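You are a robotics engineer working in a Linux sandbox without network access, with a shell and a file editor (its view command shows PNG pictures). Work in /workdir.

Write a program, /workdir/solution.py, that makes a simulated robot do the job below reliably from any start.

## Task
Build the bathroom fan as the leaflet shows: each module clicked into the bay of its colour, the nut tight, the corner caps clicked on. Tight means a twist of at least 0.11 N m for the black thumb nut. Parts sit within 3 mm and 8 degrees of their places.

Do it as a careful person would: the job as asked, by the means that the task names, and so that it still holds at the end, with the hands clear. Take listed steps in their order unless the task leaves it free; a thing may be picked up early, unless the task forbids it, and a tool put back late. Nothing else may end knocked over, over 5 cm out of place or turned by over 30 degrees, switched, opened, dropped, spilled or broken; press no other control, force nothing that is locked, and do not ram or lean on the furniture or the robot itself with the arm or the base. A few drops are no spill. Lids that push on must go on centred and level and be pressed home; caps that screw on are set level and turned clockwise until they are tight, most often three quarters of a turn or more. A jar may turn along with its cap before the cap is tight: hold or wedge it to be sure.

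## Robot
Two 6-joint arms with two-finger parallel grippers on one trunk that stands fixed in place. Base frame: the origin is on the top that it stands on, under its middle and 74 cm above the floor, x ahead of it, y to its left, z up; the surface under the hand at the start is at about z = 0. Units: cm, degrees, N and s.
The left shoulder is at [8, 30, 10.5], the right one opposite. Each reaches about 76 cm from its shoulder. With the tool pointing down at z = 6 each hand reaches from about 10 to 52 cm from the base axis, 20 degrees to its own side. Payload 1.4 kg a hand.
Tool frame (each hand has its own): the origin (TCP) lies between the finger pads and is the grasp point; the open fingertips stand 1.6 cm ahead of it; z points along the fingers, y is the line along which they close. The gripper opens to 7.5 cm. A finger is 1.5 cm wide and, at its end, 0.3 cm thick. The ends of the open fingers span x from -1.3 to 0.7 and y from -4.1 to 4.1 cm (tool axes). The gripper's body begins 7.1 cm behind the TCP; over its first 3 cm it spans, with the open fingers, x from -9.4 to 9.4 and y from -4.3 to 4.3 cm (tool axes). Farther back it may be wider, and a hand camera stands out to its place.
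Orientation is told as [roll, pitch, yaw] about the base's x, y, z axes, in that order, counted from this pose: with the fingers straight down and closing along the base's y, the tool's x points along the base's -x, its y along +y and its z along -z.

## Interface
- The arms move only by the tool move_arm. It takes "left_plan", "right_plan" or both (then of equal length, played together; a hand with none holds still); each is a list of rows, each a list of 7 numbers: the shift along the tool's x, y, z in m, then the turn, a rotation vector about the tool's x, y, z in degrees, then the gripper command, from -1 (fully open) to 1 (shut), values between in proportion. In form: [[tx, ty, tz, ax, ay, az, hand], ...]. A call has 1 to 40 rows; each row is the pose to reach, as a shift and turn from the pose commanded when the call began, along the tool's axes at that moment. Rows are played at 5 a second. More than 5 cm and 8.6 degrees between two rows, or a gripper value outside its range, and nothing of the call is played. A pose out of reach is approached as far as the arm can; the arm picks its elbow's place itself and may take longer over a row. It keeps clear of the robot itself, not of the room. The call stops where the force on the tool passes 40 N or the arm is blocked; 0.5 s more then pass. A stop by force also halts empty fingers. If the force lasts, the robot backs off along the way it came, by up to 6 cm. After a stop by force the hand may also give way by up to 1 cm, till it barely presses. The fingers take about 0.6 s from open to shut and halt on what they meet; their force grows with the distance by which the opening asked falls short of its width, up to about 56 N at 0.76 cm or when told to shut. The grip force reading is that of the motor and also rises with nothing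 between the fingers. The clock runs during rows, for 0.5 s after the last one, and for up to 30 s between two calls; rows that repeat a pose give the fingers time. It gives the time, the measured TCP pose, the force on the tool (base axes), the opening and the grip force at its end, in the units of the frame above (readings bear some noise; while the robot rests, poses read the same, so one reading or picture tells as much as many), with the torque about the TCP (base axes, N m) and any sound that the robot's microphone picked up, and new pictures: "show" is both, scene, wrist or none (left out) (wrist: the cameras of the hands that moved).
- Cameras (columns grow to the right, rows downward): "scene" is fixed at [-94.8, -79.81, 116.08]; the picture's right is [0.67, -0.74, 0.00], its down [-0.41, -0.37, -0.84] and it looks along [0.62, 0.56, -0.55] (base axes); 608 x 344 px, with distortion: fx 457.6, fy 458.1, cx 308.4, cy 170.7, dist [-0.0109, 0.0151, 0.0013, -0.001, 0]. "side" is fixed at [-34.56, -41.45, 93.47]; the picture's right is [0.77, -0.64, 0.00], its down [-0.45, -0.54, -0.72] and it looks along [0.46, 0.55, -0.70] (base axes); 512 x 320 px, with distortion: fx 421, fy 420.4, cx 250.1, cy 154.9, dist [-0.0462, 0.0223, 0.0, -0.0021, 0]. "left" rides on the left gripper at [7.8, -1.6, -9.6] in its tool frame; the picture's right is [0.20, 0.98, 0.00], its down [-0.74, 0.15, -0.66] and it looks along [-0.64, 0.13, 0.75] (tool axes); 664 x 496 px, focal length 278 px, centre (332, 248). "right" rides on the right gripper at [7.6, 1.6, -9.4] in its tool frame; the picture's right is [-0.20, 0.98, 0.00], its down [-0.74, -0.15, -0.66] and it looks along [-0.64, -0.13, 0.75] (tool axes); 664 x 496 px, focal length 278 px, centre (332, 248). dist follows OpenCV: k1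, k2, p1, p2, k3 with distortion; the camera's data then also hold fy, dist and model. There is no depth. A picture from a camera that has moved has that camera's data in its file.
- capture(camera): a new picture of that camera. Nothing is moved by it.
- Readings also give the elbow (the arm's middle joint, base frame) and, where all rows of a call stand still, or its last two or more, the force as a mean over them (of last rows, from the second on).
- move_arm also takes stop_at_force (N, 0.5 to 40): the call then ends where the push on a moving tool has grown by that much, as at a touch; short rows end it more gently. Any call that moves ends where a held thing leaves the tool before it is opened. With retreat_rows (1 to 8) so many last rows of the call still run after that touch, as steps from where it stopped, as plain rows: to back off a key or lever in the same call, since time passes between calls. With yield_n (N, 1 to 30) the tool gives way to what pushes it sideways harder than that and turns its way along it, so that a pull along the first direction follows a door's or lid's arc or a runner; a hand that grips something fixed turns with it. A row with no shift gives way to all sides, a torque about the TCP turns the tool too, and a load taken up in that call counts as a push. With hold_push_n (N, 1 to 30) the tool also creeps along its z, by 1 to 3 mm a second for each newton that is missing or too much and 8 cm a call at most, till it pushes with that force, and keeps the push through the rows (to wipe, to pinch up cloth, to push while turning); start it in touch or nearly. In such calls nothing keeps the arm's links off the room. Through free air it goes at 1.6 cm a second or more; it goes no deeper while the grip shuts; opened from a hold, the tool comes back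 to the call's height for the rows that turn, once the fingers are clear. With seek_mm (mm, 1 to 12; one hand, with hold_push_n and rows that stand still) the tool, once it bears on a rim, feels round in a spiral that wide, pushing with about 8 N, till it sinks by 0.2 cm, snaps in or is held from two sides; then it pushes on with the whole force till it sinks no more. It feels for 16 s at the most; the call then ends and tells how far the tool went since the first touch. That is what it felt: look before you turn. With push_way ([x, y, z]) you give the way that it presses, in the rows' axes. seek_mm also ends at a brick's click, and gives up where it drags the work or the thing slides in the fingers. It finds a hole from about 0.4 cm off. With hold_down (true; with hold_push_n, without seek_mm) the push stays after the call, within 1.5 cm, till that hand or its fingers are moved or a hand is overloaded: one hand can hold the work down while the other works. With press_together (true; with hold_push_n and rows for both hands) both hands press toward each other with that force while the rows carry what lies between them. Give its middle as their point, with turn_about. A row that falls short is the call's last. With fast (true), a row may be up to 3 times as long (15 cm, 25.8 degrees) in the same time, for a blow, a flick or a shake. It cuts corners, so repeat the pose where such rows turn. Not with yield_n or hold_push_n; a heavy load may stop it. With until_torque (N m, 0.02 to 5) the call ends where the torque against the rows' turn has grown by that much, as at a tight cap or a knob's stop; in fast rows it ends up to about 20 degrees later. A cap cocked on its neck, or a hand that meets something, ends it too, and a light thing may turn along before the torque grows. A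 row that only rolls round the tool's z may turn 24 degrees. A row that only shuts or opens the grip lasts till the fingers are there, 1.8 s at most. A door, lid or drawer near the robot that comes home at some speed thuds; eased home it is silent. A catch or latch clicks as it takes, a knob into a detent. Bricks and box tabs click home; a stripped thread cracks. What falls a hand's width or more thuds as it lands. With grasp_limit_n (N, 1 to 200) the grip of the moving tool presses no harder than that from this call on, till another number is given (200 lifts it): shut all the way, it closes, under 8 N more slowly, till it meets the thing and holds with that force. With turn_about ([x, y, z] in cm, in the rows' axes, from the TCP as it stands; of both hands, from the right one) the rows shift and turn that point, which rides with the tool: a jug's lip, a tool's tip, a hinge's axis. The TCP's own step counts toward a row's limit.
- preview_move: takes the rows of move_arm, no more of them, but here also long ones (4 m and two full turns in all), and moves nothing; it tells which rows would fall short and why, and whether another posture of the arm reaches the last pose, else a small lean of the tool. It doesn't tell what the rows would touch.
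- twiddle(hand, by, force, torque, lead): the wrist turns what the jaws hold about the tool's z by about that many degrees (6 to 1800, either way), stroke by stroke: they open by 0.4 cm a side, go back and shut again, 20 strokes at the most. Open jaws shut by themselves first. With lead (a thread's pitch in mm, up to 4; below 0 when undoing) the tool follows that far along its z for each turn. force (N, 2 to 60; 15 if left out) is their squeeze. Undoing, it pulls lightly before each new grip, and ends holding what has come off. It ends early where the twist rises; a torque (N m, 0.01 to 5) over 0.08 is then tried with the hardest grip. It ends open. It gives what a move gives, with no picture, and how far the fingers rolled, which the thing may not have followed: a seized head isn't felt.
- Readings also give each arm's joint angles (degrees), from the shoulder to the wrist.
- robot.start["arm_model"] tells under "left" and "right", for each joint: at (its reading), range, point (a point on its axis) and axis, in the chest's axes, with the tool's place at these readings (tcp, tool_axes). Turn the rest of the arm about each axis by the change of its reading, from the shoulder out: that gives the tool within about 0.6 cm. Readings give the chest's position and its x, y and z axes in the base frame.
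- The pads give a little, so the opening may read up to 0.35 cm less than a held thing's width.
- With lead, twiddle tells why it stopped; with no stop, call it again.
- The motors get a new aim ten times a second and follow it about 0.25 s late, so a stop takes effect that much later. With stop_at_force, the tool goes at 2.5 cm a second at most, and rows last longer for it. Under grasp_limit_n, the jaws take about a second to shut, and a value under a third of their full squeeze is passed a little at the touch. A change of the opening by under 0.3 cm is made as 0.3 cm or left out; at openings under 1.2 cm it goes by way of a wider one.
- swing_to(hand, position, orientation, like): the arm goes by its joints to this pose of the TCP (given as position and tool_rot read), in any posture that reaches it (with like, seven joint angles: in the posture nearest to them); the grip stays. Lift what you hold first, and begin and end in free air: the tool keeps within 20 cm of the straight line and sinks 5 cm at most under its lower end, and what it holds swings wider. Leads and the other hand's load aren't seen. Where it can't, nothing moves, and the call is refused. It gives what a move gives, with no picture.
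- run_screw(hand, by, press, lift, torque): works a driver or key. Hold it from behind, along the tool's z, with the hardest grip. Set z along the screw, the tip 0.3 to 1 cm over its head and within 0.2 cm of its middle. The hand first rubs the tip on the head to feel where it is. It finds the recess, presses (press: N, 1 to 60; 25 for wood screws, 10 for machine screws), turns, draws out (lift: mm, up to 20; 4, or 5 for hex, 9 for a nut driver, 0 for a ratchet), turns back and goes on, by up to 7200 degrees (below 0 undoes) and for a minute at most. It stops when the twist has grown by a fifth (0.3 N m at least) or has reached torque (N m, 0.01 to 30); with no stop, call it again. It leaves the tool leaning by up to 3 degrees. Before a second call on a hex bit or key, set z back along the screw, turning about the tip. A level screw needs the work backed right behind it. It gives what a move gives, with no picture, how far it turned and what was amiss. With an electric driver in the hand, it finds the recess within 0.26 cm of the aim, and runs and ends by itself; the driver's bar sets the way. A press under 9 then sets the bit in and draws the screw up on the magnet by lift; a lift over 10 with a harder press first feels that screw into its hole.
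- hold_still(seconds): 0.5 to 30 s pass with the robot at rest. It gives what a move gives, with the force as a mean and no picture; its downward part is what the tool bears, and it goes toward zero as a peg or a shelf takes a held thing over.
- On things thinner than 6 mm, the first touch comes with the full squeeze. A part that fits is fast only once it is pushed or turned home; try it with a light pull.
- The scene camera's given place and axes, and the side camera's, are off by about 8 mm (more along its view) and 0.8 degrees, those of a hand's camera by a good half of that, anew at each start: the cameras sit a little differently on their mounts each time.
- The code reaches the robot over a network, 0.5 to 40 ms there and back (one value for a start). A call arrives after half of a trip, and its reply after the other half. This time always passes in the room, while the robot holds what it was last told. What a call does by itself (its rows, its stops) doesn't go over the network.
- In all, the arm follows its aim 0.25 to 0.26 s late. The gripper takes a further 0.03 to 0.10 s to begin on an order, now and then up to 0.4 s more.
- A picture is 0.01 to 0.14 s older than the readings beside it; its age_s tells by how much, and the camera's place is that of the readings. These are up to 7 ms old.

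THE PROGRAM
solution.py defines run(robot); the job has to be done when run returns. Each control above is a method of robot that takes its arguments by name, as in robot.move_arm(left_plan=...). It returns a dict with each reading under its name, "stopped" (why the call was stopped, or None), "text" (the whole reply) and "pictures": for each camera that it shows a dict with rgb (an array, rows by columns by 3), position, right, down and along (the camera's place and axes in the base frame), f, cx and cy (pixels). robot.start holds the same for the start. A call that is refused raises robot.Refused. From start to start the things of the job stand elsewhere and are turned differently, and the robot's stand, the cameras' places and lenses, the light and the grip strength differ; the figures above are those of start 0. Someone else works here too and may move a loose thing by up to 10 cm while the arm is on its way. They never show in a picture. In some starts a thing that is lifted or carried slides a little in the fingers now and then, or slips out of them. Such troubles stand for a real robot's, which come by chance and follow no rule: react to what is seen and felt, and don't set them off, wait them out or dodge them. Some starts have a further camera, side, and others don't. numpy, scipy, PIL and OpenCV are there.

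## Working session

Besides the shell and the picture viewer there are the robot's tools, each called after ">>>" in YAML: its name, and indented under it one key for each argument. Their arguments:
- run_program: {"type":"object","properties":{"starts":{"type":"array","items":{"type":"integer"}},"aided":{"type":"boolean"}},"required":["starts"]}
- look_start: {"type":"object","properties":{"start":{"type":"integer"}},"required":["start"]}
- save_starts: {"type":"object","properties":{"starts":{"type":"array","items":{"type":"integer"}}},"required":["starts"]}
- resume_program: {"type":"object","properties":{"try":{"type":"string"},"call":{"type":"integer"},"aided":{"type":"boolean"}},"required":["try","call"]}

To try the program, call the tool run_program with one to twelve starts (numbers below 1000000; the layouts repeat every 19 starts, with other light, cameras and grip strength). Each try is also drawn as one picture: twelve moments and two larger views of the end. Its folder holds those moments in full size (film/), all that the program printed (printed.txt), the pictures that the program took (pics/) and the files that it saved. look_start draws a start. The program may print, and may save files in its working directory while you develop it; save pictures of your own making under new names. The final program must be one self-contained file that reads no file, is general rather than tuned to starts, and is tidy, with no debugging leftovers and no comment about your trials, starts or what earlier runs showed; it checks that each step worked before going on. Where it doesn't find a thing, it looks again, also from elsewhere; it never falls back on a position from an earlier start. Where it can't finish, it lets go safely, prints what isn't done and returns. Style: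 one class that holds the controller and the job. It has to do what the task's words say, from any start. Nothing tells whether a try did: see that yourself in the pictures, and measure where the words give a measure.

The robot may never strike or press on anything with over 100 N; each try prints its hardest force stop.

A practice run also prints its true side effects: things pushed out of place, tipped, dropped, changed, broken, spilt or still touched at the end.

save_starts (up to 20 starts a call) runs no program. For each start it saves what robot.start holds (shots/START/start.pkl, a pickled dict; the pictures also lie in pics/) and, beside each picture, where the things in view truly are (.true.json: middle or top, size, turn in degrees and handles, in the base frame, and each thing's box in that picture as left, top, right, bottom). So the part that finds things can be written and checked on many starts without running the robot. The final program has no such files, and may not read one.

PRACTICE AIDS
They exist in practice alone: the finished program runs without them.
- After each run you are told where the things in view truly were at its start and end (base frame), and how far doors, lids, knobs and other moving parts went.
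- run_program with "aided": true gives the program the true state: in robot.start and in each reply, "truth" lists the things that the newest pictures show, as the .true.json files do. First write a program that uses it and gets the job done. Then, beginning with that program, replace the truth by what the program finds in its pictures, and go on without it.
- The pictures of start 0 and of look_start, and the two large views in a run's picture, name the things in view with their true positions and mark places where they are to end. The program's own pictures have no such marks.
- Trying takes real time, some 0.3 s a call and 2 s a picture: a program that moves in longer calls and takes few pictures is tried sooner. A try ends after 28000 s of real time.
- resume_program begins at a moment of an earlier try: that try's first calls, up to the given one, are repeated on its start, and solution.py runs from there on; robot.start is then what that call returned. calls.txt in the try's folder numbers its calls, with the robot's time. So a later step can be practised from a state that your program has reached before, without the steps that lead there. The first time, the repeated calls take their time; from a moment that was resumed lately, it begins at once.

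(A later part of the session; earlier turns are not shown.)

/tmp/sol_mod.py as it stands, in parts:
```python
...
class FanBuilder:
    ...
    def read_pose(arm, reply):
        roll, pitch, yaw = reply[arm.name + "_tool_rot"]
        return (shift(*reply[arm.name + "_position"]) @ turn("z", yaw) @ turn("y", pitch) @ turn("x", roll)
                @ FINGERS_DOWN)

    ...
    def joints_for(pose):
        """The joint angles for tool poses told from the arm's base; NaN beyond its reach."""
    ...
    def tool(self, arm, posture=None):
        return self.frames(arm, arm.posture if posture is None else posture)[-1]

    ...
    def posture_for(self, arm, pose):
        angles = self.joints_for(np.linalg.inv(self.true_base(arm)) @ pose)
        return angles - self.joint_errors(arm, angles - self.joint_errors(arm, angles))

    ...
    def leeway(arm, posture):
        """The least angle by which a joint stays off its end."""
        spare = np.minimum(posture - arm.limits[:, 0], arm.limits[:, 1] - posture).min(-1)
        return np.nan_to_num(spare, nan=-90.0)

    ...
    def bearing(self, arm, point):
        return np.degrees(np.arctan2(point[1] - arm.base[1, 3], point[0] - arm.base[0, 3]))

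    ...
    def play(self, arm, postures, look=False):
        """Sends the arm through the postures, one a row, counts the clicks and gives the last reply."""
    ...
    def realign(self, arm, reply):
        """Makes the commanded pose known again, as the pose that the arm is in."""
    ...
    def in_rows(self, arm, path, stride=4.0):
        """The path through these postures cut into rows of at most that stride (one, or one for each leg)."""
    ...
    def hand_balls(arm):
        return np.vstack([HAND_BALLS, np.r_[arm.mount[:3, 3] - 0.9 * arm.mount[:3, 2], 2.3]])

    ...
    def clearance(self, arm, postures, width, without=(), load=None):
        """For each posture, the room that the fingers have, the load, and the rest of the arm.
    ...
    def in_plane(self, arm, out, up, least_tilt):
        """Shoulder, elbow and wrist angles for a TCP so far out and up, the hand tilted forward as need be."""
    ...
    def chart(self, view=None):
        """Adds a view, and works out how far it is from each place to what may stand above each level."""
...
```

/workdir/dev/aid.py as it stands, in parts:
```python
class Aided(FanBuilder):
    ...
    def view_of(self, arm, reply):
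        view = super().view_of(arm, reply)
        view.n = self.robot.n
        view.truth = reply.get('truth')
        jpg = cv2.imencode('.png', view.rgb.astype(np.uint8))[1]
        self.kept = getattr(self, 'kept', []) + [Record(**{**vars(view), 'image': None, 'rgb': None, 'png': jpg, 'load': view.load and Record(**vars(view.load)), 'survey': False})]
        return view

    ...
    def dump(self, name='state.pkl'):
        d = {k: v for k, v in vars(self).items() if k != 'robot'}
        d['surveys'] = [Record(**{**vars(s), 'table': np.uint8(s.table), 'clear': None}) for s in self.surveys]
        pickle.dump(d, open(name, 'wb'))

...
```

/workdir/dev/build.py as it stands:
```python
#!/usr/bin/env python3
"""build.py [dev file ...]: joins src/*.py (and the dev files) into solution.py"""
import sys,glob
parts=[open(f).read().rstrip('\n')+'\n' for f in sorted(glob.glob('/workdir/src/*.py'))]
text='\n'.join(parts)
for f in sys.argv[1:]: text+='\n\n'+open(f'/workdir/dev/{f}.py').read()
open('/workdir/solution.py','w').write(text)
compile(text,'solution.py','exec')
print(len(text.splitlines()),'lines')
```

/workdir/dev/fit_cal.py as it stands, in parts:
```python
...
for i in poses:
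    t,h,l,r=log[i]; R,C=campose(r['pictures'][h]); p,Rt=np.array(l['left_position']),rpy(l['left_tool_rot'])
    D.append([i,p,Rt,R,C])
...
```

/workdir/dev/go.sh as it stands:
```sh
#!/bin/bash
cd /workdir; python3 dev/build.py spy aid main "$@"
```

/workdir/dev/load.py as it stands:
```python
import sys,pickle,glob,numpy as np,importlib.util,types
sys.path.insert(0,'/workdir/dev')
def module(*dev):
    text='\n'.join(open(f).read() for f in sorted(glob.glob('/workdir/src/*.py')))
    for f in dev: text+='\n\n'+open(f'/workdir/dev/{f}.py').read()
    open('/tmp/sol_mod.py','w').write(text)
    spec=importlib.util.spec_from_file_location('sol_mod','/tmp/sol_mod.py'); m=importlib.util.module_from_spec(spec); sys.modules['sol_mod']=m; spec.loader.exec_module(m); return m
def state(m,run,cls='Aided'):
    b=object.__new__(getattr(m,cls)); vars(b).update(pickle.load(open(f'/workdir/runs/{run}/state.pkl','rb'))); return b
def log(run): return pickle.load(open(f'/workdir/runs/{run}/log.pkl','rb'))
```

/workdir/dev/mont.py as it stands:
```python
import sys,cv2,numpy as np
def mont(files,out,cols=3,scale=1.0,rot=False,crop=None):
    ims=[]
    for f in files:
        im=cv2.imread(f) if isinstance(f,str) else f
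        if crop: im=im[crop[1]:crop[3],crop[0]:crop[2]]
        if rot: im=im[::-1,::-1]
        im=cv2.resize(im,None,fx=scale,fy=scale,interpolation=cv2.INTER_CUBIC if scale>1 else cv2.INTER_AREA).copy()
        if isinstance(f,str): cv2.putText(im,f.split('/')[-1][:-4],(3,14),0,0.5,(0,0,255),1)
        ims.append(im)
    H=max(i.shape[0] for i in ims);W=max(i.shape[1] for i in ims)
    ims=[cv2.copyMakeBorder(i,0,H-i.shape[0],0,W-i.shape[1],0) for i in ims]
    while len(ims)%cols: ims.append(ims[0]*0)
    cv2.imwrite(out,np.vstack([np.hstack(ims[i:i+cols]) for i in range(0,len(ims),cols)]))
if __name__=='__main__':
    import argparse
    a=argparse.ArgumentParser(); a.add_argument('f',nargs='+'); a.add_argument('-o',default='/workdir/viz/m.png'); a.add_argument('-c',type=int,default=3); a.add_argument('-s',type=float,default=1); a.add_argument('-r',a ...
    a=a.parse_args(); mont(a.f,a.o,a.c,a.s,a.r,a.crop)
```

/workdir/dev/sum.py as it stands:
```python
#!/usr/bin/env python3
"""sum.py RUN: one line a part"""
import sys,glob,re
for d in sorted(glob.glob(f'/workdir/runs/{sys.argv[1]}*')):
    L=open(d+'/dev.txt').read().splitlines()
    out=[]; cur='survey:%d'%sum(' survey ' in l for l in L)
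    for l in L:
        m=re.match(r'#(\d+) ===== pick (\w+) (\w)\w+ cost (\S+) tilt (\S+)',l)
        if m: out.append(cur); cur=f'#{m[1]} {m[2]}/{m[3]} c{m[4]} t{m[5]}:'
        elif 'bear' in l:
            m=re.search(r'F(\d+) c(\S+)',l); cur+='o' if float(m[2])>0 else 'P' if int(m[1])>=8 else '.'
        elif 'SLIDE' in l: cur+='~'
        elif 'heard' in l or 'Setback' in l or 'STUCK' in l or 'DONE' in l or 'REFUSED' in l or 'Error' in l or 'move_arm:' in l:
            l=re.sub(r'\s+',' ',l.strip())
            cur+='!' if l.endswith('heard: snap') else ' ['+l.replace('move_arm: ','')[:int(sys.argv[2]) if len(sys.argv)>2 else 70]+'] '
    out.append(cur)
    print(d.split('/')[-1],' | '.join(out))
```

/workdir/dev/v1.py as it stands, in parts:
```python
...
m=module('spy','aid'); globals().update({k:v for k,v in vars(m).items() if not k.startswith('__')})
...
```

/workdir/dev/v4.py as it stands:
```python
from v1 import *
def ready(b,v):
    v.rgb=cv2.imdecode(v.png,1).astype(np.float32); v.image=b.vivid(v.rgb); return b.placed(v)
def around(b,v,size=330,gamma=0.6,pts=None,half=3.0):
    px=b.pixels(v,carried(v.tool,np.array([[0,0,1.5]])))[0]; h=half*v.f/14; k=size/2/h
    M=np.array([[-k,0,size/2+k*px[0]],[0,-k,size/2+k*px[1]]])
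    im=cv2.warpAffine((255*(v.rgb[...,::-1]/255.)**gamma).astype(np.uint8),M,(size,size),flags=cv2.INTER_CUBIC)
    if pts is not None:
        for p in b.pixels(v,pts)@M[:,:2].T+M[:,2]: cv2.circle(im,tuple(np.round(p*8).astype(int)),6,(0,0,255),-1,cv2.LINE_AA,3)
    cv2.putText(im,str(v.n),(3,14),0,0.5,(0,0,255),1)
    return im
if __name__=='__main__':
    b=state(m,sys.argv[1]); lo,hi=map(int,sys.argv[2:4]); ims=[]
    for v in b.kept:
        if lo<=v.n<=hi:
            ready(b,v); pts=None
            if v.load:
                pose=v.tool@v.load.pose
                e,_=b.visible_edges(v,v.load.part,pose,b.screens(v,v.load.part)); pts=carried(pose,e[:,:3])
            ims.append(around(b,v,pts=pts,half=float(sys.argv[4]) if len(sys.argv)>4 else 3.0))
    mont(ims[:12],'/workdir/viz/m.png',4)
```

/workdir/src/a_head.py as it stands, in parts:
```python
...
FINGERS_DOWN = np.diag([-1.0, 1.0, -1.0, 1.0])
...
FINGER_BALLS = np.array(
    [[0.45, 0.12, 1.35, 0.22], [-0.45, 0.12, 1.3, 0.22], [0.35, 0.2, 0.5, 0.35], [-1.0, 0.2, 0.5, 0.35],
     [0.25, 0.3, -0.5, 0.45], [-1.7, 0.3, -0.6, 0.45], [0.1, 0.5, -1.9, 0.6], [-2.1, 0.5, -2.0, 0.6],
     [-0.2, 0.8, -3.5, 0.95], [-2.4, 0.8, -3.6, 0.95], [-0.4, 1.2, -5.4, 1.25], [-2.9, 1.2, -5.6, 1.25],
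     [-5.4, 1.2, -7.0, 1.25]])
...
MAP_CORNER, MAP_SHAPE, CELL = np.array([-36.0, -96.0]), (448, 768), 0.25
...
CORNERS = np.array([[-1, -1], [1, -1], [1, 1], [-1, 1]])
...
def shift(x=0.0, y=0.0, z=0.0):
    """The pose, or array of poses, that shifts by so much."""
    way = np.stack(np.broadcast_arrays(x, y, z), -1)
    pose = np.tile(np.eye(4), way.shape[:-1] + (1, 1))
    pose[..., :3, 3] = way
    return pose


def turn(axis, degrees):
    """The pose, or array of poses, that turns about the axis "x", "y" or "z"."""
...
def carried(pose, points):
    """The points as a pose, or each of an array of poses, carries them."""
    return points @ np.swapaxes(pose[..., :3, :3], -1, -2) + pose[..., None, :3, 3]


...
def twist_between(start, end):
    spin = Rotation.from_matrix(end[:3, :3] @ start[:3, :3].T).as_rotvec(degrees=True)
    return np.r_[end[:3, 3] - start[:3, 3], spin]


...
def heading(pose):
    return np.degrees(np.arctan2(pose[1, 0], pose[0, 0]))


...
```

>>> run_program:
  starts: [1,2,3,5]
  aided: true

```text
start 1: the program ran to its end; ended at 694 s after 444 calls; force stops 0; side effects: none; picture: runs/022_start1/film.png
truly, at the start (base frame, cm): fan motor middle [12.3, 14.4, 3.6], turned 134.0 degrees; grey impeller middle [22.3, 70.7, 1.2], turned -177.0 degrees; fan grille middle [26.6, 51.1, 1.9], turned -76.0 degrees; green timer module middle [42.0, 33.9, 0.9], turned -145.0 degrees; orange terminal block middle [32.8, 5.2, 0.9], turned -164.0 degrees; black capacitor middle [39.6, 5.2, 0.9], turned 2.0 degrees; blue damp sensor middle [0.5, 19.5, 0.9], turned -130.0 degrees; black thumb nut middle [37.7, 12.1, 0.7], turned 112.0 degrees; grey corner cap middle [39.8, 0.0, 0.7], turned 98.0 degrees; grey corner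 cap middle [14.3, -1.0, 0.7], turned 162.0 degrees; grey corner cap middle [25.8, 3.0, 0.7], turned 105.0 degrees; grey corner cap middle [13.7, 8.1, 0.7], turned 164.0 degrees; fan carton middle [52.0, -27.0, 8.5], turned -99.0 degrees; fan housing middle [26.5, 25.0, 5.9], turned -90.0 degrees; leaflet middle [58.7, 24.0, 13.3], turned -96.0 degrees
truly, at the end (base frame, cm): fan motor middle [26.5, 25.0, 5.4], turned -93.0 degrees; grey impeller middle [26.5, 24.9, 6.7], turned 92.0 degrees; fan grille middle [26.6, 51.1, 1.9], turned -76.0 degrees; green timer module middle [42.0, 33.9, 0.9], turned -145.0 degrees; orange terminal block middle [32.8, 5.2, 0.9], turned -164.0 degrees; black capacitor middle [39.6, 5.2, 0.9], turned 2.0 degrees; blue damp sensor middle [0.5, 19.5, 0.9], turned -130.0 degrees; black thumb nut middle [26.5, 25.0, 8.6], turned 173.0 degrees; grey corner cap middle [39.8, 0.0, 0.7], turned 98.0 degrees; grey corner cap middle [14.3, -1.0, 0.7], turned 162.0 degrees; grey corner cap middle [25.8, 3.0, 0.7], turned 105.0 degrees; grey corner cap middle [13.7, 8.1, 0.7], turned 164.0 degrees; fan housing middle [26.5, 25.0, 5.9], turned -90.0 degrees; fan carton middle [52.0, -27.0, 8.5], turned -99.0 degrees; leaflet middle [58.7, 24.0, 13.3], turned -96.0 degrees
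STUCK no arm can get the blue part to its place

start 2: the program ran to its end; ended at 1118 s after 650 calls; force stops 0; side effects: none; picture: runs/022_start2/film.png
truly, at the start (base frame, cm): fan motor middle [15.8, 53.5, 3.6], turned -52.0 degrees; grey impeller middle [31.3, 62.2, 1.2], turned 151.0 degrees; fan grille middle [31.7, 46.1, 1.9], turned -92.0 degrees; green timer module middle [12.1, 13.5, 0.9], turned -39.0 degrees; orange terminal block middle [22.6, -14.6, 0.9], turned 123.0 degrees; black capacitor middle [28.3, 8.7, 0.9], turned 29.0 degrees; blue damp sensor middle [37.8, -8.2, 0.9], turned -156.0 degrees; black thumb nut middle [20.9, 0.3, 0.7], turned 5.0 degrees; grey corner cap middle [41.8, 23.7, 0.7], turned 30.0 degrees; grey corner cap middle [33.7, 13.4, 0.7], turned -75.0 degrees; grey corner cap middle [12.3, 26.0, 0.7], turned -25.0 degrees; grey corner cap middle [37.7, 11.3, 0.7], turned -82.0 degrees; fan carton middle [52.0, -27.0, 8.5], turned -99.0 degrees; fan housing middle [26.5, 25.0, 5.9], turned -90.0 degrees; leaflet middle [56.8, 24.8, 13.3], turned -87.0 degrees
truly, at the end (base frame, cm): fan motor middle [26.5, 24.9, 5.4], turned -92.0 degrees; grey impeller middle [26.4, 24.8, 6.7], turned 59.0 degrees; fan grille middle [26.5, 24.9, 9.5], turned -180.0 degrees; green timer module middle [32.6, 25.0, 8.3], turned -90.0 degrees; orange terminal block middle [20.3, 25.0, 8.4], turned 90.0 degrees; black capacitor middle [26.4, 31.1, 8.3], turned 90.0 degrees; blue damp sensor middle [26.5, 18.8, 8.3], turned -89.0 degrees; black thumb nut middle [26.5, 24.9, 8.6], turned 41.0 degrees; grey corner cap middle [19.8, 31.5, 10.5], turned 118.0 degrees; grey corner cap middle [19.9, 18.3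, 10.5], turned 165.0 degrees; grey corner cap middle [12.3, 26.0, 0.7], turned -25.0 degrees; grey corner cap middle [33.1, 18.4, 10.5], turned -1.0 degrees; fan housing middle [26.5, 25.0, 5.9], turned -90.0 degrees; fan carton middle [52.0, -27.0, 8.5], turned -99.0 degrees; leaflet middle [56.8, 24.8, 13.3], turned -87.0 degrees
STUCK no arm can get the cap part to its place

start 3: the program ran to its end; ended at 778 s after 475 calls; force stops 0; side effects: xfan carton tipped; xfan carton was pushed out of place; xfan cell is still touched; picture: runs/022_start3/film.png
truly, at the start (base frame, cm): grey impeller middle [23.3, 57.9, 1.2], turned 55.0 degrees; fan grille middle [40.6, 49.0, 1.9], turned -6.0 degrees; green timer module middle [23.8, 8.9, 0.9], turned 21.0 degrees; orange terminal block middle [38.2, 4.2, 0.9], turned 93.0 degrees; black capacitor middle [42.5, 18.5, 0.9], turned -95.0 degrees; blue damp sensor middle [21.4, 1.0, 0.9], turned 27.0 degrees; black thumb nut middle [37.1, 11.7, 0.7], turned 70.0 degrees; grey corner cap middle [39.8, -12.5, 0.7], turned 24.0 degrees; grey corner cap middle [38.7, 22.6, 0.7], turned 89.0 degrees; grey corner cap middle [36.4, -8.7, 0.7], turned 159.0 degrees; grey corner cap middle [27.3, -6.8, 0.7], turned 41.0 degrees; fan carton middle [52.0, -26.9, 8.5], turned -99.0 degrees; fan housing middle [26.5, 25.0, 5.9], turned -90.0 degrees; leaflet middle [62.0, 27.1, 13.3], turned -90.0 degrees
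truly, at the end (base frame, cm): fan motor middle [26.5, 25.0, 5.4], turned 88.0 degrees; grey impeller middle [26.5, 25.1, 6.7], turned -37.0 degrees; fan grille middle [40.6, 49.0, 1.9], turned -6.0 degrees; green timer module middle [23.8, 8.9, 0.9], turned 21.0 degrees; orange terminal block middle [38.2, 4.2, 0.9], turned 93.0 degrees; black capacitor middle [44.4, 18.1, 25.0], turned -97.0 degrees; blue damp sensor middle [26.5, 18.9, 8.3], turned 90.0 degrees; black thumb nut middle [26.5, 25.0, 8.6], turned 77.0 degrees; grey corner cap middle [39.8, -12.5, 0.7], turned 24.0 degrees; grey corner cap middle [38.7, 22.6, 0.7], turned 89.0 degrees; grey corner cap middle [36.4, -8.7, 0.7], turned 159.0 degrees; grey corner cap middle [27.3, -6.8, 0.7], turned 41.0 degrees; leaflet middle [62.0, 27.1, 13.3], turned -90.0 degrees; fan housing middle [26.5, 25.0, 5.9], turned -90.0 degrees; fan carton middle [54.6, -13.3, 5.5], turned -107.0 degrees
STUCK the black part couldn't be put in

start 5: the program ran to its end; ended at 933 s after 513 calls; force stops 0; side effects: xfan housing is still touched; picture: runs/022_start5/film.png
truly, at the start (base frame, cm): fan motor middle [41.9, 17.9, 3.6], turned -4.0 degrees; grey impeller middle [58.2, 11.9, 1.2], turned 118.0 degrees; fan grille middle [57.7, -9.8, 1.9], turned 106.0 degrees; green timer module middle [21.4, 14.5, 0.9], turned 44.0 degrees; orange terminal block middle [29.8, -16.4, 0.9], turned -96.0 degrees; black capacitor middle [48.3, 5.0, 0.9], turned 67.0 degrees; blue damp sensor middle [4.5, 12.6, 0.9], turned -131.0 degrees; black thumb nut middle [11.8, 11.8, 0.7], turned 9.0 degrees; grey corner cap middle [4.3, -8.2, 0.7], turned -164.0 degrees; grey corner cap middle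 [40.2, -9.0, 0.7], turned 107.0 degrees; grey corner cap middle [21.6, 1.4, 0.7], turned -103.0 degrees; grey corner cap middle [16.2, 24.3, 0.7], turned -117.0 degrees; leaflet middle [37.3, -34.8, 13.3], turned -178.0 degrees; fan housing middle [35.0, 3.5, 5.9], turned 180.0 degrees
truly, at the end (base frame, cm): fan motor middle [29.4, 27.5, 4.4], turned -2.0 degrees; grey impeller middle [29.4, 27.3, 5.7], turned 125.0 degrees; fan grille middle [57.7, -9.8, 1.9], turned 106.0 degrees; green timer module middle [21.4, 14.5, 0.9], turned 44.0 degrees; orange terminal block middle [29.8, -16.4, 0.9], turned -96.0 degrees; black capacitor middle [35.5, 27.4, 7.4], turned 179.0 degrees; blue damp sensor middle [23.3, 27.5, 7.3], turned 179.0 degrees; black thumb nut middle [29.4, 27.4, 7.6], turned 123.0 degrees; grey corner cap middle [4.3, -8.2, 0.7], turned -164.0 degrees; grey corner cap middle [40.2, -9.0, 0.7], turned 107.0 degrees; grey corner cap middle [21.6, 1.4, 0.7], turned -103.0 degrees; grey corner cap middle [16.2, 24.3, 0.7], turned -117.0 degrees; fan housing middle [29.4, 27.5, 4.9], turned 179.0 degrees; leaflet middle [37.3, -34.8, 13.3], turned -178.0 degrees
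STUCK the black part couldn't be put in
```

```bash
cd /workdir; dev/sum.py 022 100
```

```text
022_start1 survey:19 | #50 motor/l c1.1 t0:~.o.P | #70 impeller/l c2.2 t5:....P | #91 nut/l c0.8 t0:~.~.P | #418 blue/l c3.8 t5: | #419 blue/l c3.9 t0: | #420 blue/l c5.0 t5: | #421 blue/l c5.0 t5: | #422 blue/l c5.0 t0: | #423 blue/l c5.3 t10: | #424 blue/l c3.6 t5: | #425 blue/l c3.7 t0: | #426 blue/l c3.7 t10: | #427 blue/l c3.6 t5: | #428 blue/l c3.7 t0: | #429 blue/l c3.8 t10: | #430 blue/l c3.6 t5: | #431 blue/l c3.7 t0: | #432 blue/l c3.8 t10: | #433 blue/l c3.7 t5: | #434 blue/l c3.8 t0: | #435 blue/l c3.8 t10: | #436 blue/l c3.7 t5: | #437 blue/l c3.8 t0: | #438 blue/l c3.8 t10: | #439 blue/l c3.6 t5: | #440 blue/l c3.7 t0: | #441 blue/l c3.8 t10: [STUCK no arm can get the blue part to its place] 
022_start2 survey:22 | #57 motor/l c0.8 t0:..P | #78 impeller/l c0.3 t0:....P | #99 nut/l c0.1 t0:~..P | #424 blue/l c3.0 t15:..P!P | #446 black/l c0.2 t0:...P!P | #470 orange/l c2.3 t0:...PP!P [#492 heard: pop]  | #494 green/l c1.0 t0: [Setback: the green part isn't where it was]  | #500 green/l c1.7 t0: | #501 green/l c1.9 t0: | #502 green/l c2.1 t5:..o.PP!P | #527 grille/l c1.0 t0:.o.P | #547 cap/l c8.4 t5:.o.!P | #567 cap/l c6.1 t10:~~..!P | #589 cap/l c4.3 t5:~..!P | #608 cap/l c9.8 t10: | #609 cap/l c9.9 t10: | #610 cap/l c10.8 t10: | #611 cap/l c9.7 t10: | #612 cap/l c10.0 t10: | #613 cap/l c10.1 t10: | #614 cap/l c9.7 t10: | #615 cap/l c10.1 t10: | #616 cap/l c10.5 t10: | #617 cap/l c9.8 t10: | #618 cap/l c10.9 t10: | #619 cap/l c11.3 t10: | #620 cap/l c9.7 t10: | #621 cap/l c9.9 t10: | #622 cap/l c10.1 t10: | #623 cap/l c9.6 t10: | #624 cap/l c10.0 t10: | #625 cap/l c10.5 t10: | #628 cap/l c12.2 t10: | #629 cap/l c12.4 t10: | #630 cap/l c13.6 t10: | #631 cap/l c14.2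 t10: | #632 cap/l c9.8 t10: | #633 cap/l c9.9 t10: | #634 cap/l c10.8 t10: | #635 cap/l c9.7 t10: | #636 cap/l c10.0 t10: | #637 cap/l c10.1 t10: | #638 cap/l c9.7 t10: | #639 cap/l c10.1 t10: | #640 cap/l c10.5 t10: | #641 cap/l c9.8 t10: | #642 cap/l c10.9 t10: | #643 cap/l c11.3 t10: | #644 cap/l c9.7 t10: | #645 cap/l c9.9 t10: | #646 cap/l c10.1 t10: | #647 cap/l c9.6 t10: | #648 cap/l c10.0 t10: | #649 cap/l c10.5 t10: [STUCK no arm can get the cap part to its place] 
022_start3 survey:23 | #60 motor/l c1.1 t0:.o..P | #80 impeller/l c1.7 t5:....P | #101 nut/l c0.2 t0:..P | #427 blue/l c0.3 t0:..o.P!P | #451 black/l c2.7 t0: [Setback: no clear way leads on]  [Setback: no clear way leads on]  [Setback: no clear way leads on]  [Setback: no clear way leads on]  [Setback: no clear way leads on]  [Setback: no clear way leads on]  [Setback: no clear way leads on]  [Setback: no clear way leads on]  [STUCK the black part couldn't be put in] 
022_start5 survey:20 | #49 motor/l c0.7 t0:..P | #67 impeller/l c4.4 t25:~.oo..P | #88 nut/l c1.2 t0:.~.P | #415 blue/l c0.9 t0:..PP!P | #438 black/l c7.0 t10: [Setback: the black part isn't where it was]  | #449 black/l c6.9 t25:..PPPP..PPPP [#490 stops so far: 1 | stopped in row 17 (left hand): the arm was blocked (hand on something outside]  [#491 stops so far: 1]  [#492 stops so far: 1]  [#493 stops so far: 1]  [#494 stops so far: 1]  [#495 stops so far: 1]  [Setback: the black part isn't held as it should be]  [#496 stops so far: 1]  [#498 stops so far: 1]  [Setback: the black part isn't held as it should be]  [#499 stops so far: 1]  [#501 stops so far: 1]  [Setback: the black part isn't held as it should be]  [#502 stops so far: 1]  [#504 stops so far: 1]  [Setback: the black part isn't held as it should be]  [#505 stops so far: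 1]  [#507 stops so far: 1]  [Setback: the black part isn't held as it should be]  [#508 stops so far: 1]  [#510 stops so far: 1]  [Setback: the black part isn't held as it should be]  [#511 stops so far: 1]  [#513 stops so far: 1]  [Setback: the black part isn't held as it should be]  [STUCK the black part couldn't be put in] 
```

```bash
cd /workdir/dev; python3 - <<'EOF'
from load import *
for run,ns in (('022_start1',(419,420,422)),('022_start2',(609,610,629)),('021_start0',(449,450))):
    L=log(run)
    for n in ns: print(run,n,L[n][0],L[n][2]['text'][:520].replace('\n',' | '))
L=log('022_start3'); last=None
for n,(name,kw,r) in enumerate(L):
    if isinstance(r,dict):
        t=[t for t in (r.get('truth') or []) if t['name']=='fan carton']
        if t and t[0]['centre']!=last: last=t[0]['centre']; print(n,name,list(kw)[:1],last,r.get('right_position'),r.get('left_position'))
EOF
awk '/^#451 =====/{f=1} f' ../runs/022_start3/dev.txt | head -12 | cut -c1-200; grep "survey" ../runs/022_start3/dev.txt | cut -c1-90
```

```text
022_start1 419 preview_move left hand would fall short: row 13, 14, 15 (row 13: the arm would meet the robot's body; short by 1.2 cm and 2.0 degrees; no clear posture reaches the last pose from here)
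022_start1 420 preview_move left hand would fall short: row 13, 14, 15 (row 13: the arm would meet the robot's body; short by 1.2 cm and 1.0 degrees; no clear posture reaches the last pose from here)
022_start1 422 preview_move left hand would fall short: row 28, 29, 30, 31, 32, 33 (row 28: the arm would meet the robot's body; short by 0.4 cm and 3.0 degrees; no clear posture reaches the last pose from here)
022_start2 609 preview_move left hand would fall short: row 23, 24, 25, 26, 27 (row 23: the arm would meet the robot's body; short by 0.4 cm and 1.0 degrees; no clear posture reaches the last pose from here)
022_start2 610 preview_move left hand would fall short: row 23, 24, 25, 26, 27 (row 23: the arm would meet the robot's body; short by 0.4 cm and 1.0 degrees; no clear posture reaches the last pose from here)
022_start2 629 preview_move left hand would fall short: row 23, 24, 25, 26, 27, 28 (row 23: the arm would meet the robot's body; short by 0.3 cm and 1.0 degrees; no clear posture reaches the last pose from here)
021_start0 449 preview_move left hand would fall short: row 27, 28 (row 27: the arm would meet the other arm; short by 1.1 cm and 3.0 degrees; another posture of the arm reaches the last pose)
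021_start0 450 preview_move left hand would fall short: row 25, 26, 27, 28, 29 (row 25: the arm would meet the other arm; short by 0.4 cm and 1.0 degrees; another posture of the arm reaches the last pose)
0 start [] [52.0, -26.9, 8.5] [38.82, -22.22, 12.99] [39.83, 29.57, 12.94]
38 move_arm ['right_plan'] [52.5, -27.0, 8.5] [40.65, -22.99, 12.72] [29.22, 29.67, 30.81]
39 preview_move ['right_plan'] [52.6, -27.0, 8.5] None None
40 move_arm ['right_plan'] [54.9, -17.8, 8.4] [42.65, -11.52, 10.96] [29.22, 29.68, 30.82]
42 move_arm ['right_plan'] [52.1, -17.1, 9.6] [37.94, -9.83, 10.51] [29.22, 29.68, 30.83]
43 preview_move ['right_plan'] [52.1, -17.0, 9.6] None None
44 move_arm ['right_plan'] [54.6, -13.3, 5.5] [40.13, 1.11, 11.22] [29.22, 29.69, 30.85]
#451 ===== pick black left cost 2.7 tilt 0 w 2.9 t=752 [45.27 18.51] -> [29.38 31.16  7.4 ]
#453 black q1.00 n51 off -0.04 0.03 -0.05 -0.1 0.2 -1.0
#456 black q0.96 n49 off 0.06 -0.16 -0.10 -0.0 0.0 0.2
#457 black q0.96 n49 off -0.03 -0.01 -0.10 -0.1 0.1 -0.1
#458 black q0.96 n49 off 0.03 0.04 -0.11 -0.0 0.1 0.3
#460 black q0.94 n31 off 0.02 -0.02 -0.02 -0.3 0.2 -0.2
#460 black q0.94 n32 off 0.00 -0.12 -0.07 -5.4 0.5 -0.1
Setback: no clear way leads on
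Setback: no clear way leads on
Setback: no clear way leads on
Setback: no clear way leads on
Setback: no clear way leads on
#9 survey left [-10. -37.  96.  80.  20. -20.] cam [11. 34. 31.] miss ['motor', 'impeller'
#11 survey left [-17. -37. 108.  83. -11. -40.] cam [12. 33. 26.] miss ['motor', 'impeller
#14 survey left [-4.  1. 98. 81. 10. 81.] cam [34. 17. 23.] miss ['motor', 'impeller', 'nu
#17 survey left [-67. -28. 112.  82.  24.   7.] cam [ 9. 23. 24.] miss ['motor', 'impeller
#19 survey left [ 32. -15.  96.  80. -17. -55.] cam [18. 44. 27.] miss ['motor', 'impeller
#21 survey left [-15. -14. 118.  76.  -9. -93.] cam [29. 34. 19.] miss ['motor', 'impeller
#23 survey left [-52. -28.  88.  82.  20. -86.] cam [25. 28. 41.] miss ['motor', 'impeller
#25 survey left [ -58.  -28.   95.   84.   15. -106.] cam [27. 22. 40.] miss ['motor', 'im
#27 survey left [-53. -16. 112.  60.  -5. -82.] cam [29. 17. 24.] miss ['motor', 'impeller
#29 survey left [ -46.    3.  110.   37.  -10. -101.] cam [40.  9. 20.] miss ['motor', 'im
#31 survey left [-32.  -0. 114.  37.   7. -89.] cam [41. 23. 20.] miss ['motor', 'impeller
#33 survey left [-53.  -5. 115.  41. -11. -68.] cam [30. 12. 16.] miss ['motor', 'impeller
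#38 survey right [  2.   4. 103.  47.  17.  -9.] cam [ 30. -23.  19.] miss ['motor', 'impe
#40 survey right [ 24.  21.  83.  57.  -3. -38.] cam [33. -9. 18.] miss ['motor', 'impelle
#42 survey right [ 28.  14.  94.  55.  -2. -45.] cam [28. -7. 19.] miss ['motor', 'impelle
#44 survey right [ 34.  26.  80.  49.  11. -48.] cam [31.  1. 20.] miss ['motor', 'impelle
#48 survey left [  1.   7. 101.  55.  -2.  23.] cam [33. 23. 17.] miss ['motor', 'impeller
#50 survey left [ -5. -15. 112.  58. -10.  43.] cam [26. 17. 24.] miss ['motor', 'impeller
#52 survey left [  6.  11.  78.  81. -22.  97.] cam [45. 21. 35.] miss ['motor', 'impeller
#54 survey left [-25.  24.  85.  60.   5.  88.] cam [42.  1. 18.] miss ['motor', 'impeller
#56 survey left [-31.  -2.  94.  81.  -1.  65.] cam [22.  6. 27.] miss ['motor', 'impeller
#58 survey left [ 18.  -1. 103.  81.  16.  38.] cam [27. 30. 20.] miss ['motor', 'impeller
#60 survey left [ 41.  -2. 107.  60.   7.  16.] cam [26. 41. 18.] miss ['impeller']
```

View /workdir/runs/022_start3/film.png

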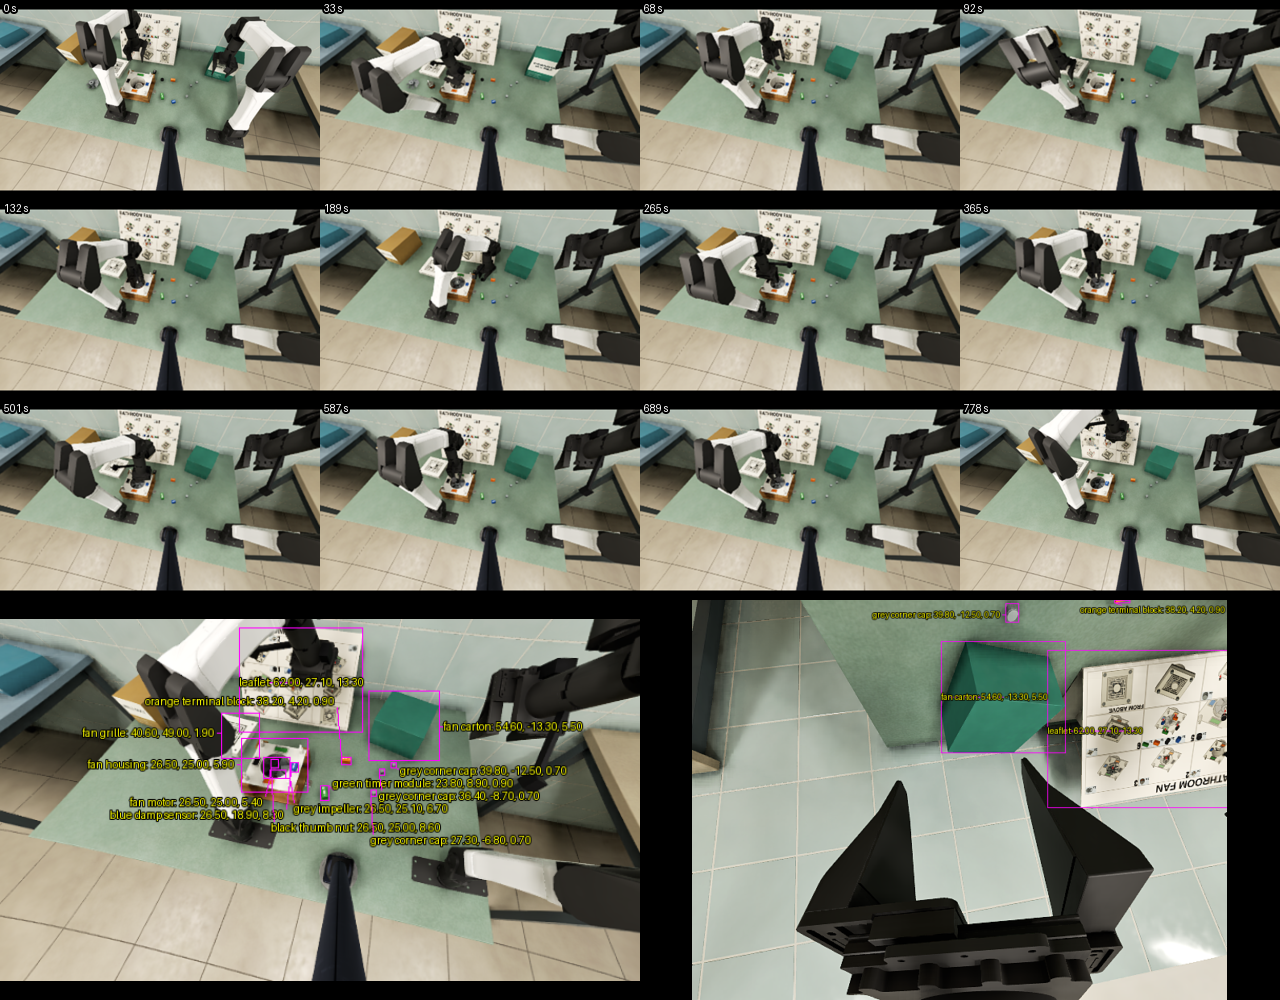

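```bash
cd /workdir/dev; cat > v5.py <<'EOF'
from v1 import *
def chartpic(b,scale=5):
    im=np.zeros(b.table.shape+(3,),np.uint8); im[b.table]=(90,140,90)
    for k,c in zip(range(4),((60,60,60),(120,90,60),(60,60,180),(0,0,255))): im[b.margins[k]<0]=c
    return cv2.resize(im,None,fx=scale,fy=scale,interpolation=cv2.INTER_NEAREST)
def px(p,scale=5): return tuple(int(x) for x in ((np.array(p[:2])-MAP_CORNER+0.5)*scale)[::-1])
def draw_truth(im,truth):
    for t in truth:
        c=carried(shift(*t['centre'][:2])@turn('z',t['yaw']),np.c_[CORNERS*np.array(t['size'][:2])/2,np.zeros(4)])
        cv2.polylines(im,[np.array([px(p) for p in c])],True,(255,255,255),1)
if __name__=='__main__':
    run,n=sys.argv[1],int(sys.argv[2])
    b=state(m,run); L=log(run)
    print([getattr(s,'n',None) for s in b.surveys])
    S=b.surveys; ims=[]
    for n in map(int,sys.argv[2:]):
        b.surveys=[Record(**{**vars(s),'table':np.float32(s.table)}) for s in S if getattr(s,'n',0)<n]; b.chart()
        im=chartpic(b); draw_truth(im,L[0][2]['truth'])
        for arm in b.arms:
            p=b.joints_for(np.linalg.inv(arm.base)@b.read_pose(arm,L[n][2])); T=b.tool(arm,p)
            f=FINGER_BALLS+[0,3.75,0,0]; balls=np.vstack([f,f*[1,-1,1,1],b.hand_balls(arm)])
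            for c,r in zip(carried(T,balls[:,:3]),balls[:,3]): cv2.circle(im,px(c),int(r*5)+1,(0,255,255) if c[2]-r<17 else (255,0,255),1)
            print(n,arm.name,vars(b.clearance(arm,p[None],7.5)))
        ims.append(im[::-1,::-1])
    mont(ims,'/workdir/viz/m.png',1)
EOF
python3 v5.py 022_start3 38 40; python3 - <<'EOF'
from v1 import *
for run in ('021_start0','022_start1','022_start2','022_start3','022_start5'):
    b=state(m,run); L=log(run)
    h=[t for t in L[0][2]['truth'] if t['name']=='fan housing'][0]
    G=shift(*h['centre'][:2])@turn('z',h['yaw'])@np.linalg.inv(b.housing.pose)
    arm=b.arms[0]; out=[]
    print(run,'frame off',G[:2,3],'%.1f'%heading(G),b.estimate[3:17])
    for pos in ((39,30,12),(26,25,10),(20,45,2),(30,0,2),(15,10,2),(40,50,2)):
        R=shift(*pos)@turn('z',b.bearing(arm,pos))@FINGERS_DOWN
        p=b.joints_for(np.linalg.inv(arm.base)@R)
        out.append(twist_between(R,G@b.tool(arm,p))[:3].round(1))
    print('    ',*out)
EOF
```

```text
[None, 0, 0, None, 9, 11, 14, 17, 19, 21, 23, 25, 27, 29, 31, 33, 38, 40, 42, 44, 48, 50, 52, 54, 56, 58, 60]
38 left {'fingers': array([20.47]), 'body': array([11.79]), 'all': array([11.79]), 'wary': array([3.22])}
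38 right {'fingers': array([11.81]), 'body': array([14.52]), 'all': array([10.12]), 'wary': array([2.36])}
40 left {'fingers': array([20.49]), 'body': array([11.81]), 'all': array([11.81]), 'wary': array([3.15])}
40 right {'fingers': array([7.75]), 'body': array([14.39]), 'all': array([7.75]), 'wary': array([3.67])}
021_start0 frame off [1.23 0.16] -0.4 [-0.    0.   -0.78  0.29 -1.36  0.06  1.14 -0.98  4.4   0.11 -0.77  0.22  0.23  0.24]
     [-0.   0.   0.1] [0.1 0.5 0. ] [ 0.7 -0.9 -0. ] [ 0.6  1.3 -0.4] [ 1.   1.4 -0.3] [ 0.3 -0.7  0. ]
022_start1 frame off [-1.04  0.02] -0.1 [-0.    0.   -0.14 -0.04 -0.44 -0.06  0.11 -0.44 -1.77  0.62  1.06 -0.07  0.    0.06]
     [-0.1  0.   0.1] [-0.  -0.2  0. ] [-0.3  0.8 -0.1] [-0.3 -0.8  0.1] [-0.5 -0.9 -0.1] [-0.1  0.5  0.1]
022_start2 frame off [-0.54  0.1 ] 0.3 [-0.    0.   -0.33  0.1  -0.91 -0.09  0.56 -0.54 -0.93 -0.51  1.61  0.07  0.12 -0.23]
     [-0.1 -0.   0. ] [-0.1 -0.2 -0.1] [ 0.   0.5 -0.1] [-0.3 -0.4 -0.3] [-0.5 -0.5 -0.3] [-0.   0.3 -0. ]
022_start3 frame off [-2.69 -0.22] 0.3 [ 0.   -0.   -0.25  0.29 -0.12 -0.03  0.35 -1.48 -5.28 -0.5   1.34 -0.08  0.14 -0.14]
     [-0.  -0.2 -0.1] [-0.1 -1.  -0.1] [-0.7  2.  -0. ] [-1.  -2.5 -0.3] [-1.7 -3.  -0.2] [-0.3  1.3  0. ]
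022_start5 frame off [-0.17  0.36] -0.3 [ 0.   -0.   -0.31  0.08 -0.25 -0.01 -0.38 -0.02 -0.02  0.4   3.88  0.17  0.09  0.44]
     [-0. -0.  0.] [-0.1  0.  -0.1] [ 0.3  0.2 -0.1] [-0.2  0.1 -0.1] [-0.2  0.1 -0.2] [0.3 0.1 0.1]
```

View /workdir/viz/m.png

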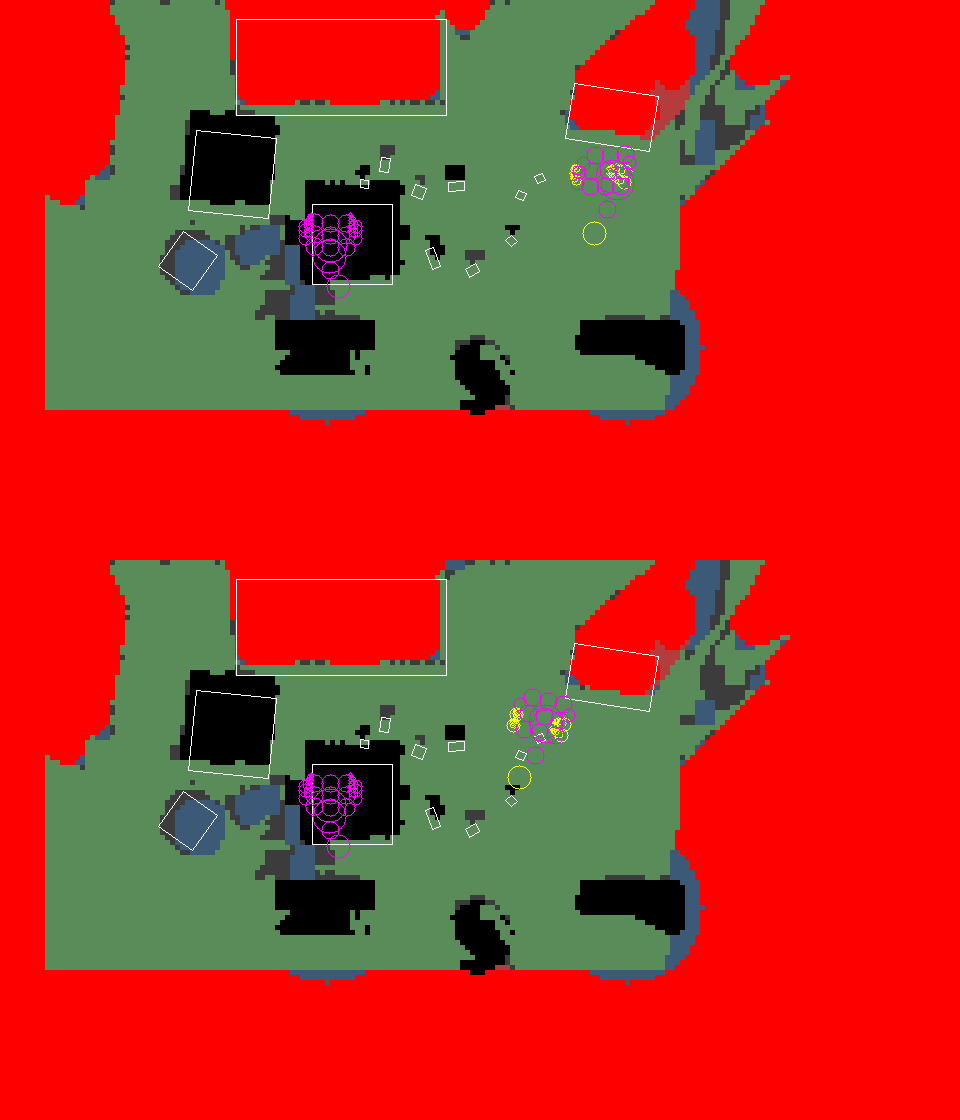

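```bash
cd /workdir/dev; python3 - <<'EOF'
from v4 import *
b=state(m,'022_start3'); L=log('022_start3')
mont([cv2.imdecode(v.png,1)[::-1,::-1,::-1] for v in b.kept if v.n in (38,40,42,44)],'/workdir/viz/m.png',2,0.8)
for n in range(33,45):
    r=L[n][2]; print(n,L[n][0],list(L[n][1])[:1],len(list(L[n][1].values())[0]),r.get('right_position'),r.get('right_tool_rot'),r.get('right_force'),r.get('right_elbow'),r.get('clock'),[t['centre'] for t in r.get('truth') or [] if 'carton' in t['name']])
EOF
```

```text
33 move_arm ['left_plan'] 6 [28.34, -25.39, 30.98] [0.0, -38.6, 11.5] [-0.3, 1.0, 1.2] [-1.01, -31.39, 35.3] 48.8 [[52.0, -26.9, 8.5]]
34 preview_move ['left_plan'] 19 None None None None None [[52.0, -26.9, 8.5]]
35 move_arm ['left_plan'] 15 [28.34, -25.38, 30.98] [0.0, -38.6, 11.5] [0.5, 0.1, 1.9] [-1.01, -31.39, 35.3] 52.8 [[52.0, -26.9, 8.5]]
36 move_arm ['left_plan'] 4 [28.35, -25.39, 30.98] [0.0, -38.6, 11.5] [-0.7, 0.0, 0.9] [-1.01, -31.39, 35.3] 54.1 [[52.0, -26.9, 8.5]]
37 preview_move ['right_plan'] 7 None None None None None [[52.0, -26.9, 8.5]]
38 move_arm ['right_plan'] 7 [40.65, -22.99, 12.72] [21.2, -22.5, -7.5] [1.5, 0.9, 2.5] [9.7, -29.81, 36.93] 56.1 [[52.5, -27.0, 8.5]]
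39 preview_move ['right_plan'] 5 None None None None None [[52.6, -27.0, 8.5]]
40 move_arm ['right_plan'] 5 [42.65, -11.52, 10.96] [9.5, -16.3, -15.3] [-3.5, -4.4, 7.5] [16.4, -25.3, 35.21] 58.0 [[54.9, -17.8, 8.4]]
41 preview_move ['right_plan'] 3 None None None None None [[54.9, -17.8, 8.4]]
42 move_arm ['right_plan'] 3 [37.94, -9.83, 10.51] [11.5, -13.5, -18.5] [-2.2, 0.7, 13.4] [13.19, -26.09, 36.19] 59.6 [[52.1, -17.1, 9.6]]
43 preview_move ['right_plan'] 4 None None None None None [[52.1, -17.0, 9.6]]
44 move_arm ['right_plan'] 4 [40.13, 1.11, 11.22] [25.8, -8.8, -13.2] [-2.5, -2.1, -0.6] [17.1, -22.4, 34.3] 61.9 [[54.6, -13.3, 5.5]]
```

View /workdir/viz/m.png

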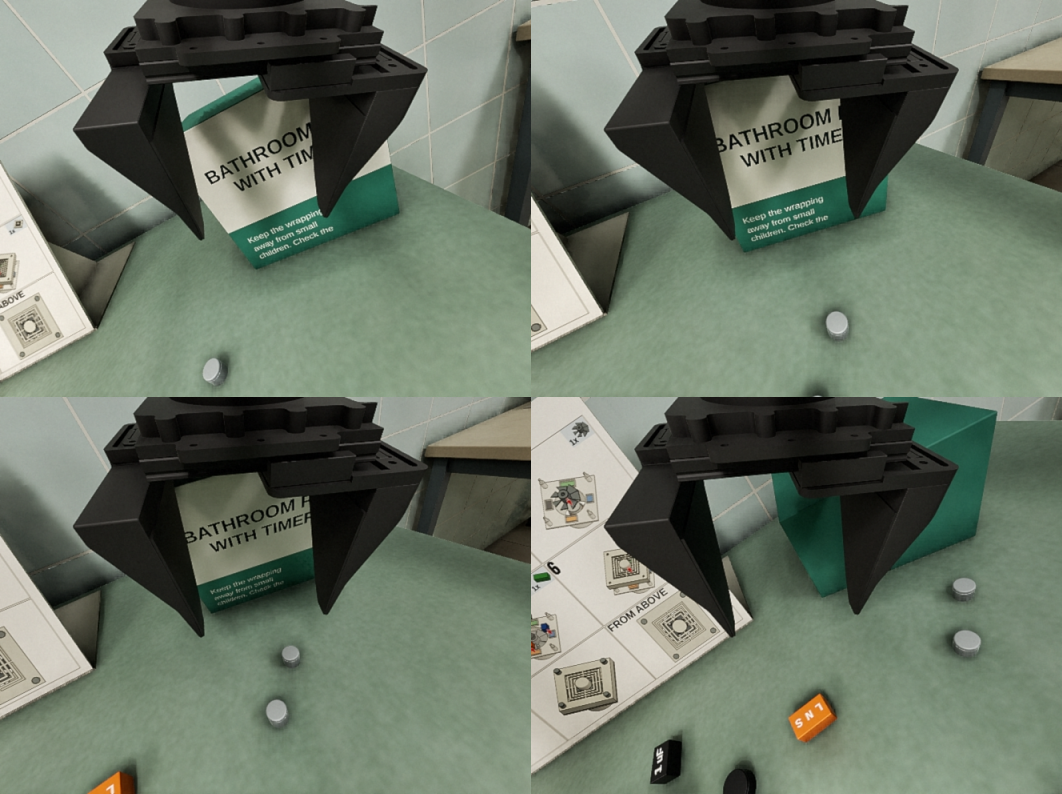

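```bash
cd /workdir; cat > dev/ex13.py <<'EOF'
def main(b, spy):
    L, R = b.arms
    for arm in b.arms:
        b.realign(arm, spy.start)
    def go(arm, pose, look=False):
        p = b.posture_for(arm, pose)
        print(arm.name, p, b.leeway(arm, p))
        return b.play(arm, b.in_rows(arm, [arm.command, p], 2.0) + [p], look)
    for arm in b.arms:
        p = np.r_[arm.home, b.in_plane(arm, 23.0, 25.0, 0.0), 0, 0]
        b.play(arm, b.in_rows(arm, [arm.command, p], 2.0) + [p])
    out = []
    for yawR in (0, 90, 140):
        go(R, shift(24, -10, 10) @ turn('z', yawR) @ FINGERS_DOWN)
        r = go(L, shift(26, 8, 14) @ turn('z', -95) @ turn('y', -28) @ FINGERS_DOWN, True)
        v = b.view_of(L, r)
        out.append((v.rgb.astype(np.uint8), v.camera, v.f, v.centre, b.tool(R)))
    pickle.dump(out, open('hand.pkl', 'wb'))
EOF
dev/go.sh ex13
```

```text
1851 lines
```

>>> run_program:
  starts: [1]
  aided: true

```text
start 1: the program ran to its end; ended at 29 s after 11 calls; force stops 0; side effects: none; picture: runs/023_start1/film.png
truly, at the start (base frame, cm): fan motor middle [12.3, 14.4, 3.6], turned 134.0 degrees; grey impeller middle [22.3, 70.7, 1.2], turned -177.0 degrees; fan grille middle [26.6, 51.1, 1.9], turned -76.0 degrees; green timer module middle [42.0, 33.9, 0.9], turned -145.0 degrees; orange terminal block middle [32.8, 5.2, 0.9], turned -164.0 degrees; black capacitor middle [39.6, 5.2, 0.9], turned 2.0 degrees; blue damp sensor middle [0.5, 19.5, 0.9], turned -130.0 degrees; black thumb nut middle [37.7, 12.1, 0.7], turned 112.0 degrees; grey corner cap middle [39.8, 0.0, 0.7], turned 98.0 degrees; grey corner cap middle [14.3, -1.0, 0.7], turned 162.0 degrees; grey corner cap middle [25.8, 3.0, 0.7], turned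 105.0 degrees; grey corner cap middle [13.7, 8.1, 0.7], turned 164.0 degrees; fan carton middle [52.0, -27.0, 8.5], turned -99.0 degrees; fan housing middle [26.5, 25.0, 5.9], turned -90.0 degrees; leaflet middle [58.7, 24.0, 13.3], turned -96.0 degrees
truly, at the end (base frame, cm): fan motor middle [12.3, 14.4, 3.6], turned 134.0 degrees; grey impeller middle [22.3, 70.7, 1.2], turned -177.0 degrees; fan grille middle [26.6, 51.1, 1.9], turned -76.0 degrees; green timer module middle [42.0, 33.9, 0.9], turned -145.0 degrees; orange terminal block middle [32.8, 5.2, 0.9], turned -164.0 degrees; black capacitor middle [39.6, 5.2, 0.9], turned 2.0 degrees; blue damp sensor middle [0.5, 19.5, 0.9], turned -130.0 degrees; black thumb nut middle [37.7, 12.1, 0.7], turned 112.0 degrees; grey corner cap middle [39.8, 0.0, 0.7], turned 98.0 degrees; grey corner cap middle [14.3, -1.0, 0.7], turned 162.0 degrees; grey corner cap middle [25.8, 3.0, 0.7], turned 105.0 degrees; grey corner cap middle [13.7, 8.1, 0.7], turned 164.0 degrees; fan housing middle [26.5, 25.0, 5.9], turned -90.0 degrees; fan carton middle [52.0, -27.0, 8.5], turned -99.0 degrees; leaflet middle [58.7, 24.0, 13.3], turned -96.0 degrees
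left [-41.65  -4.82 106.32  60.89 -22.13 -49.88] 27.10753264002011
```

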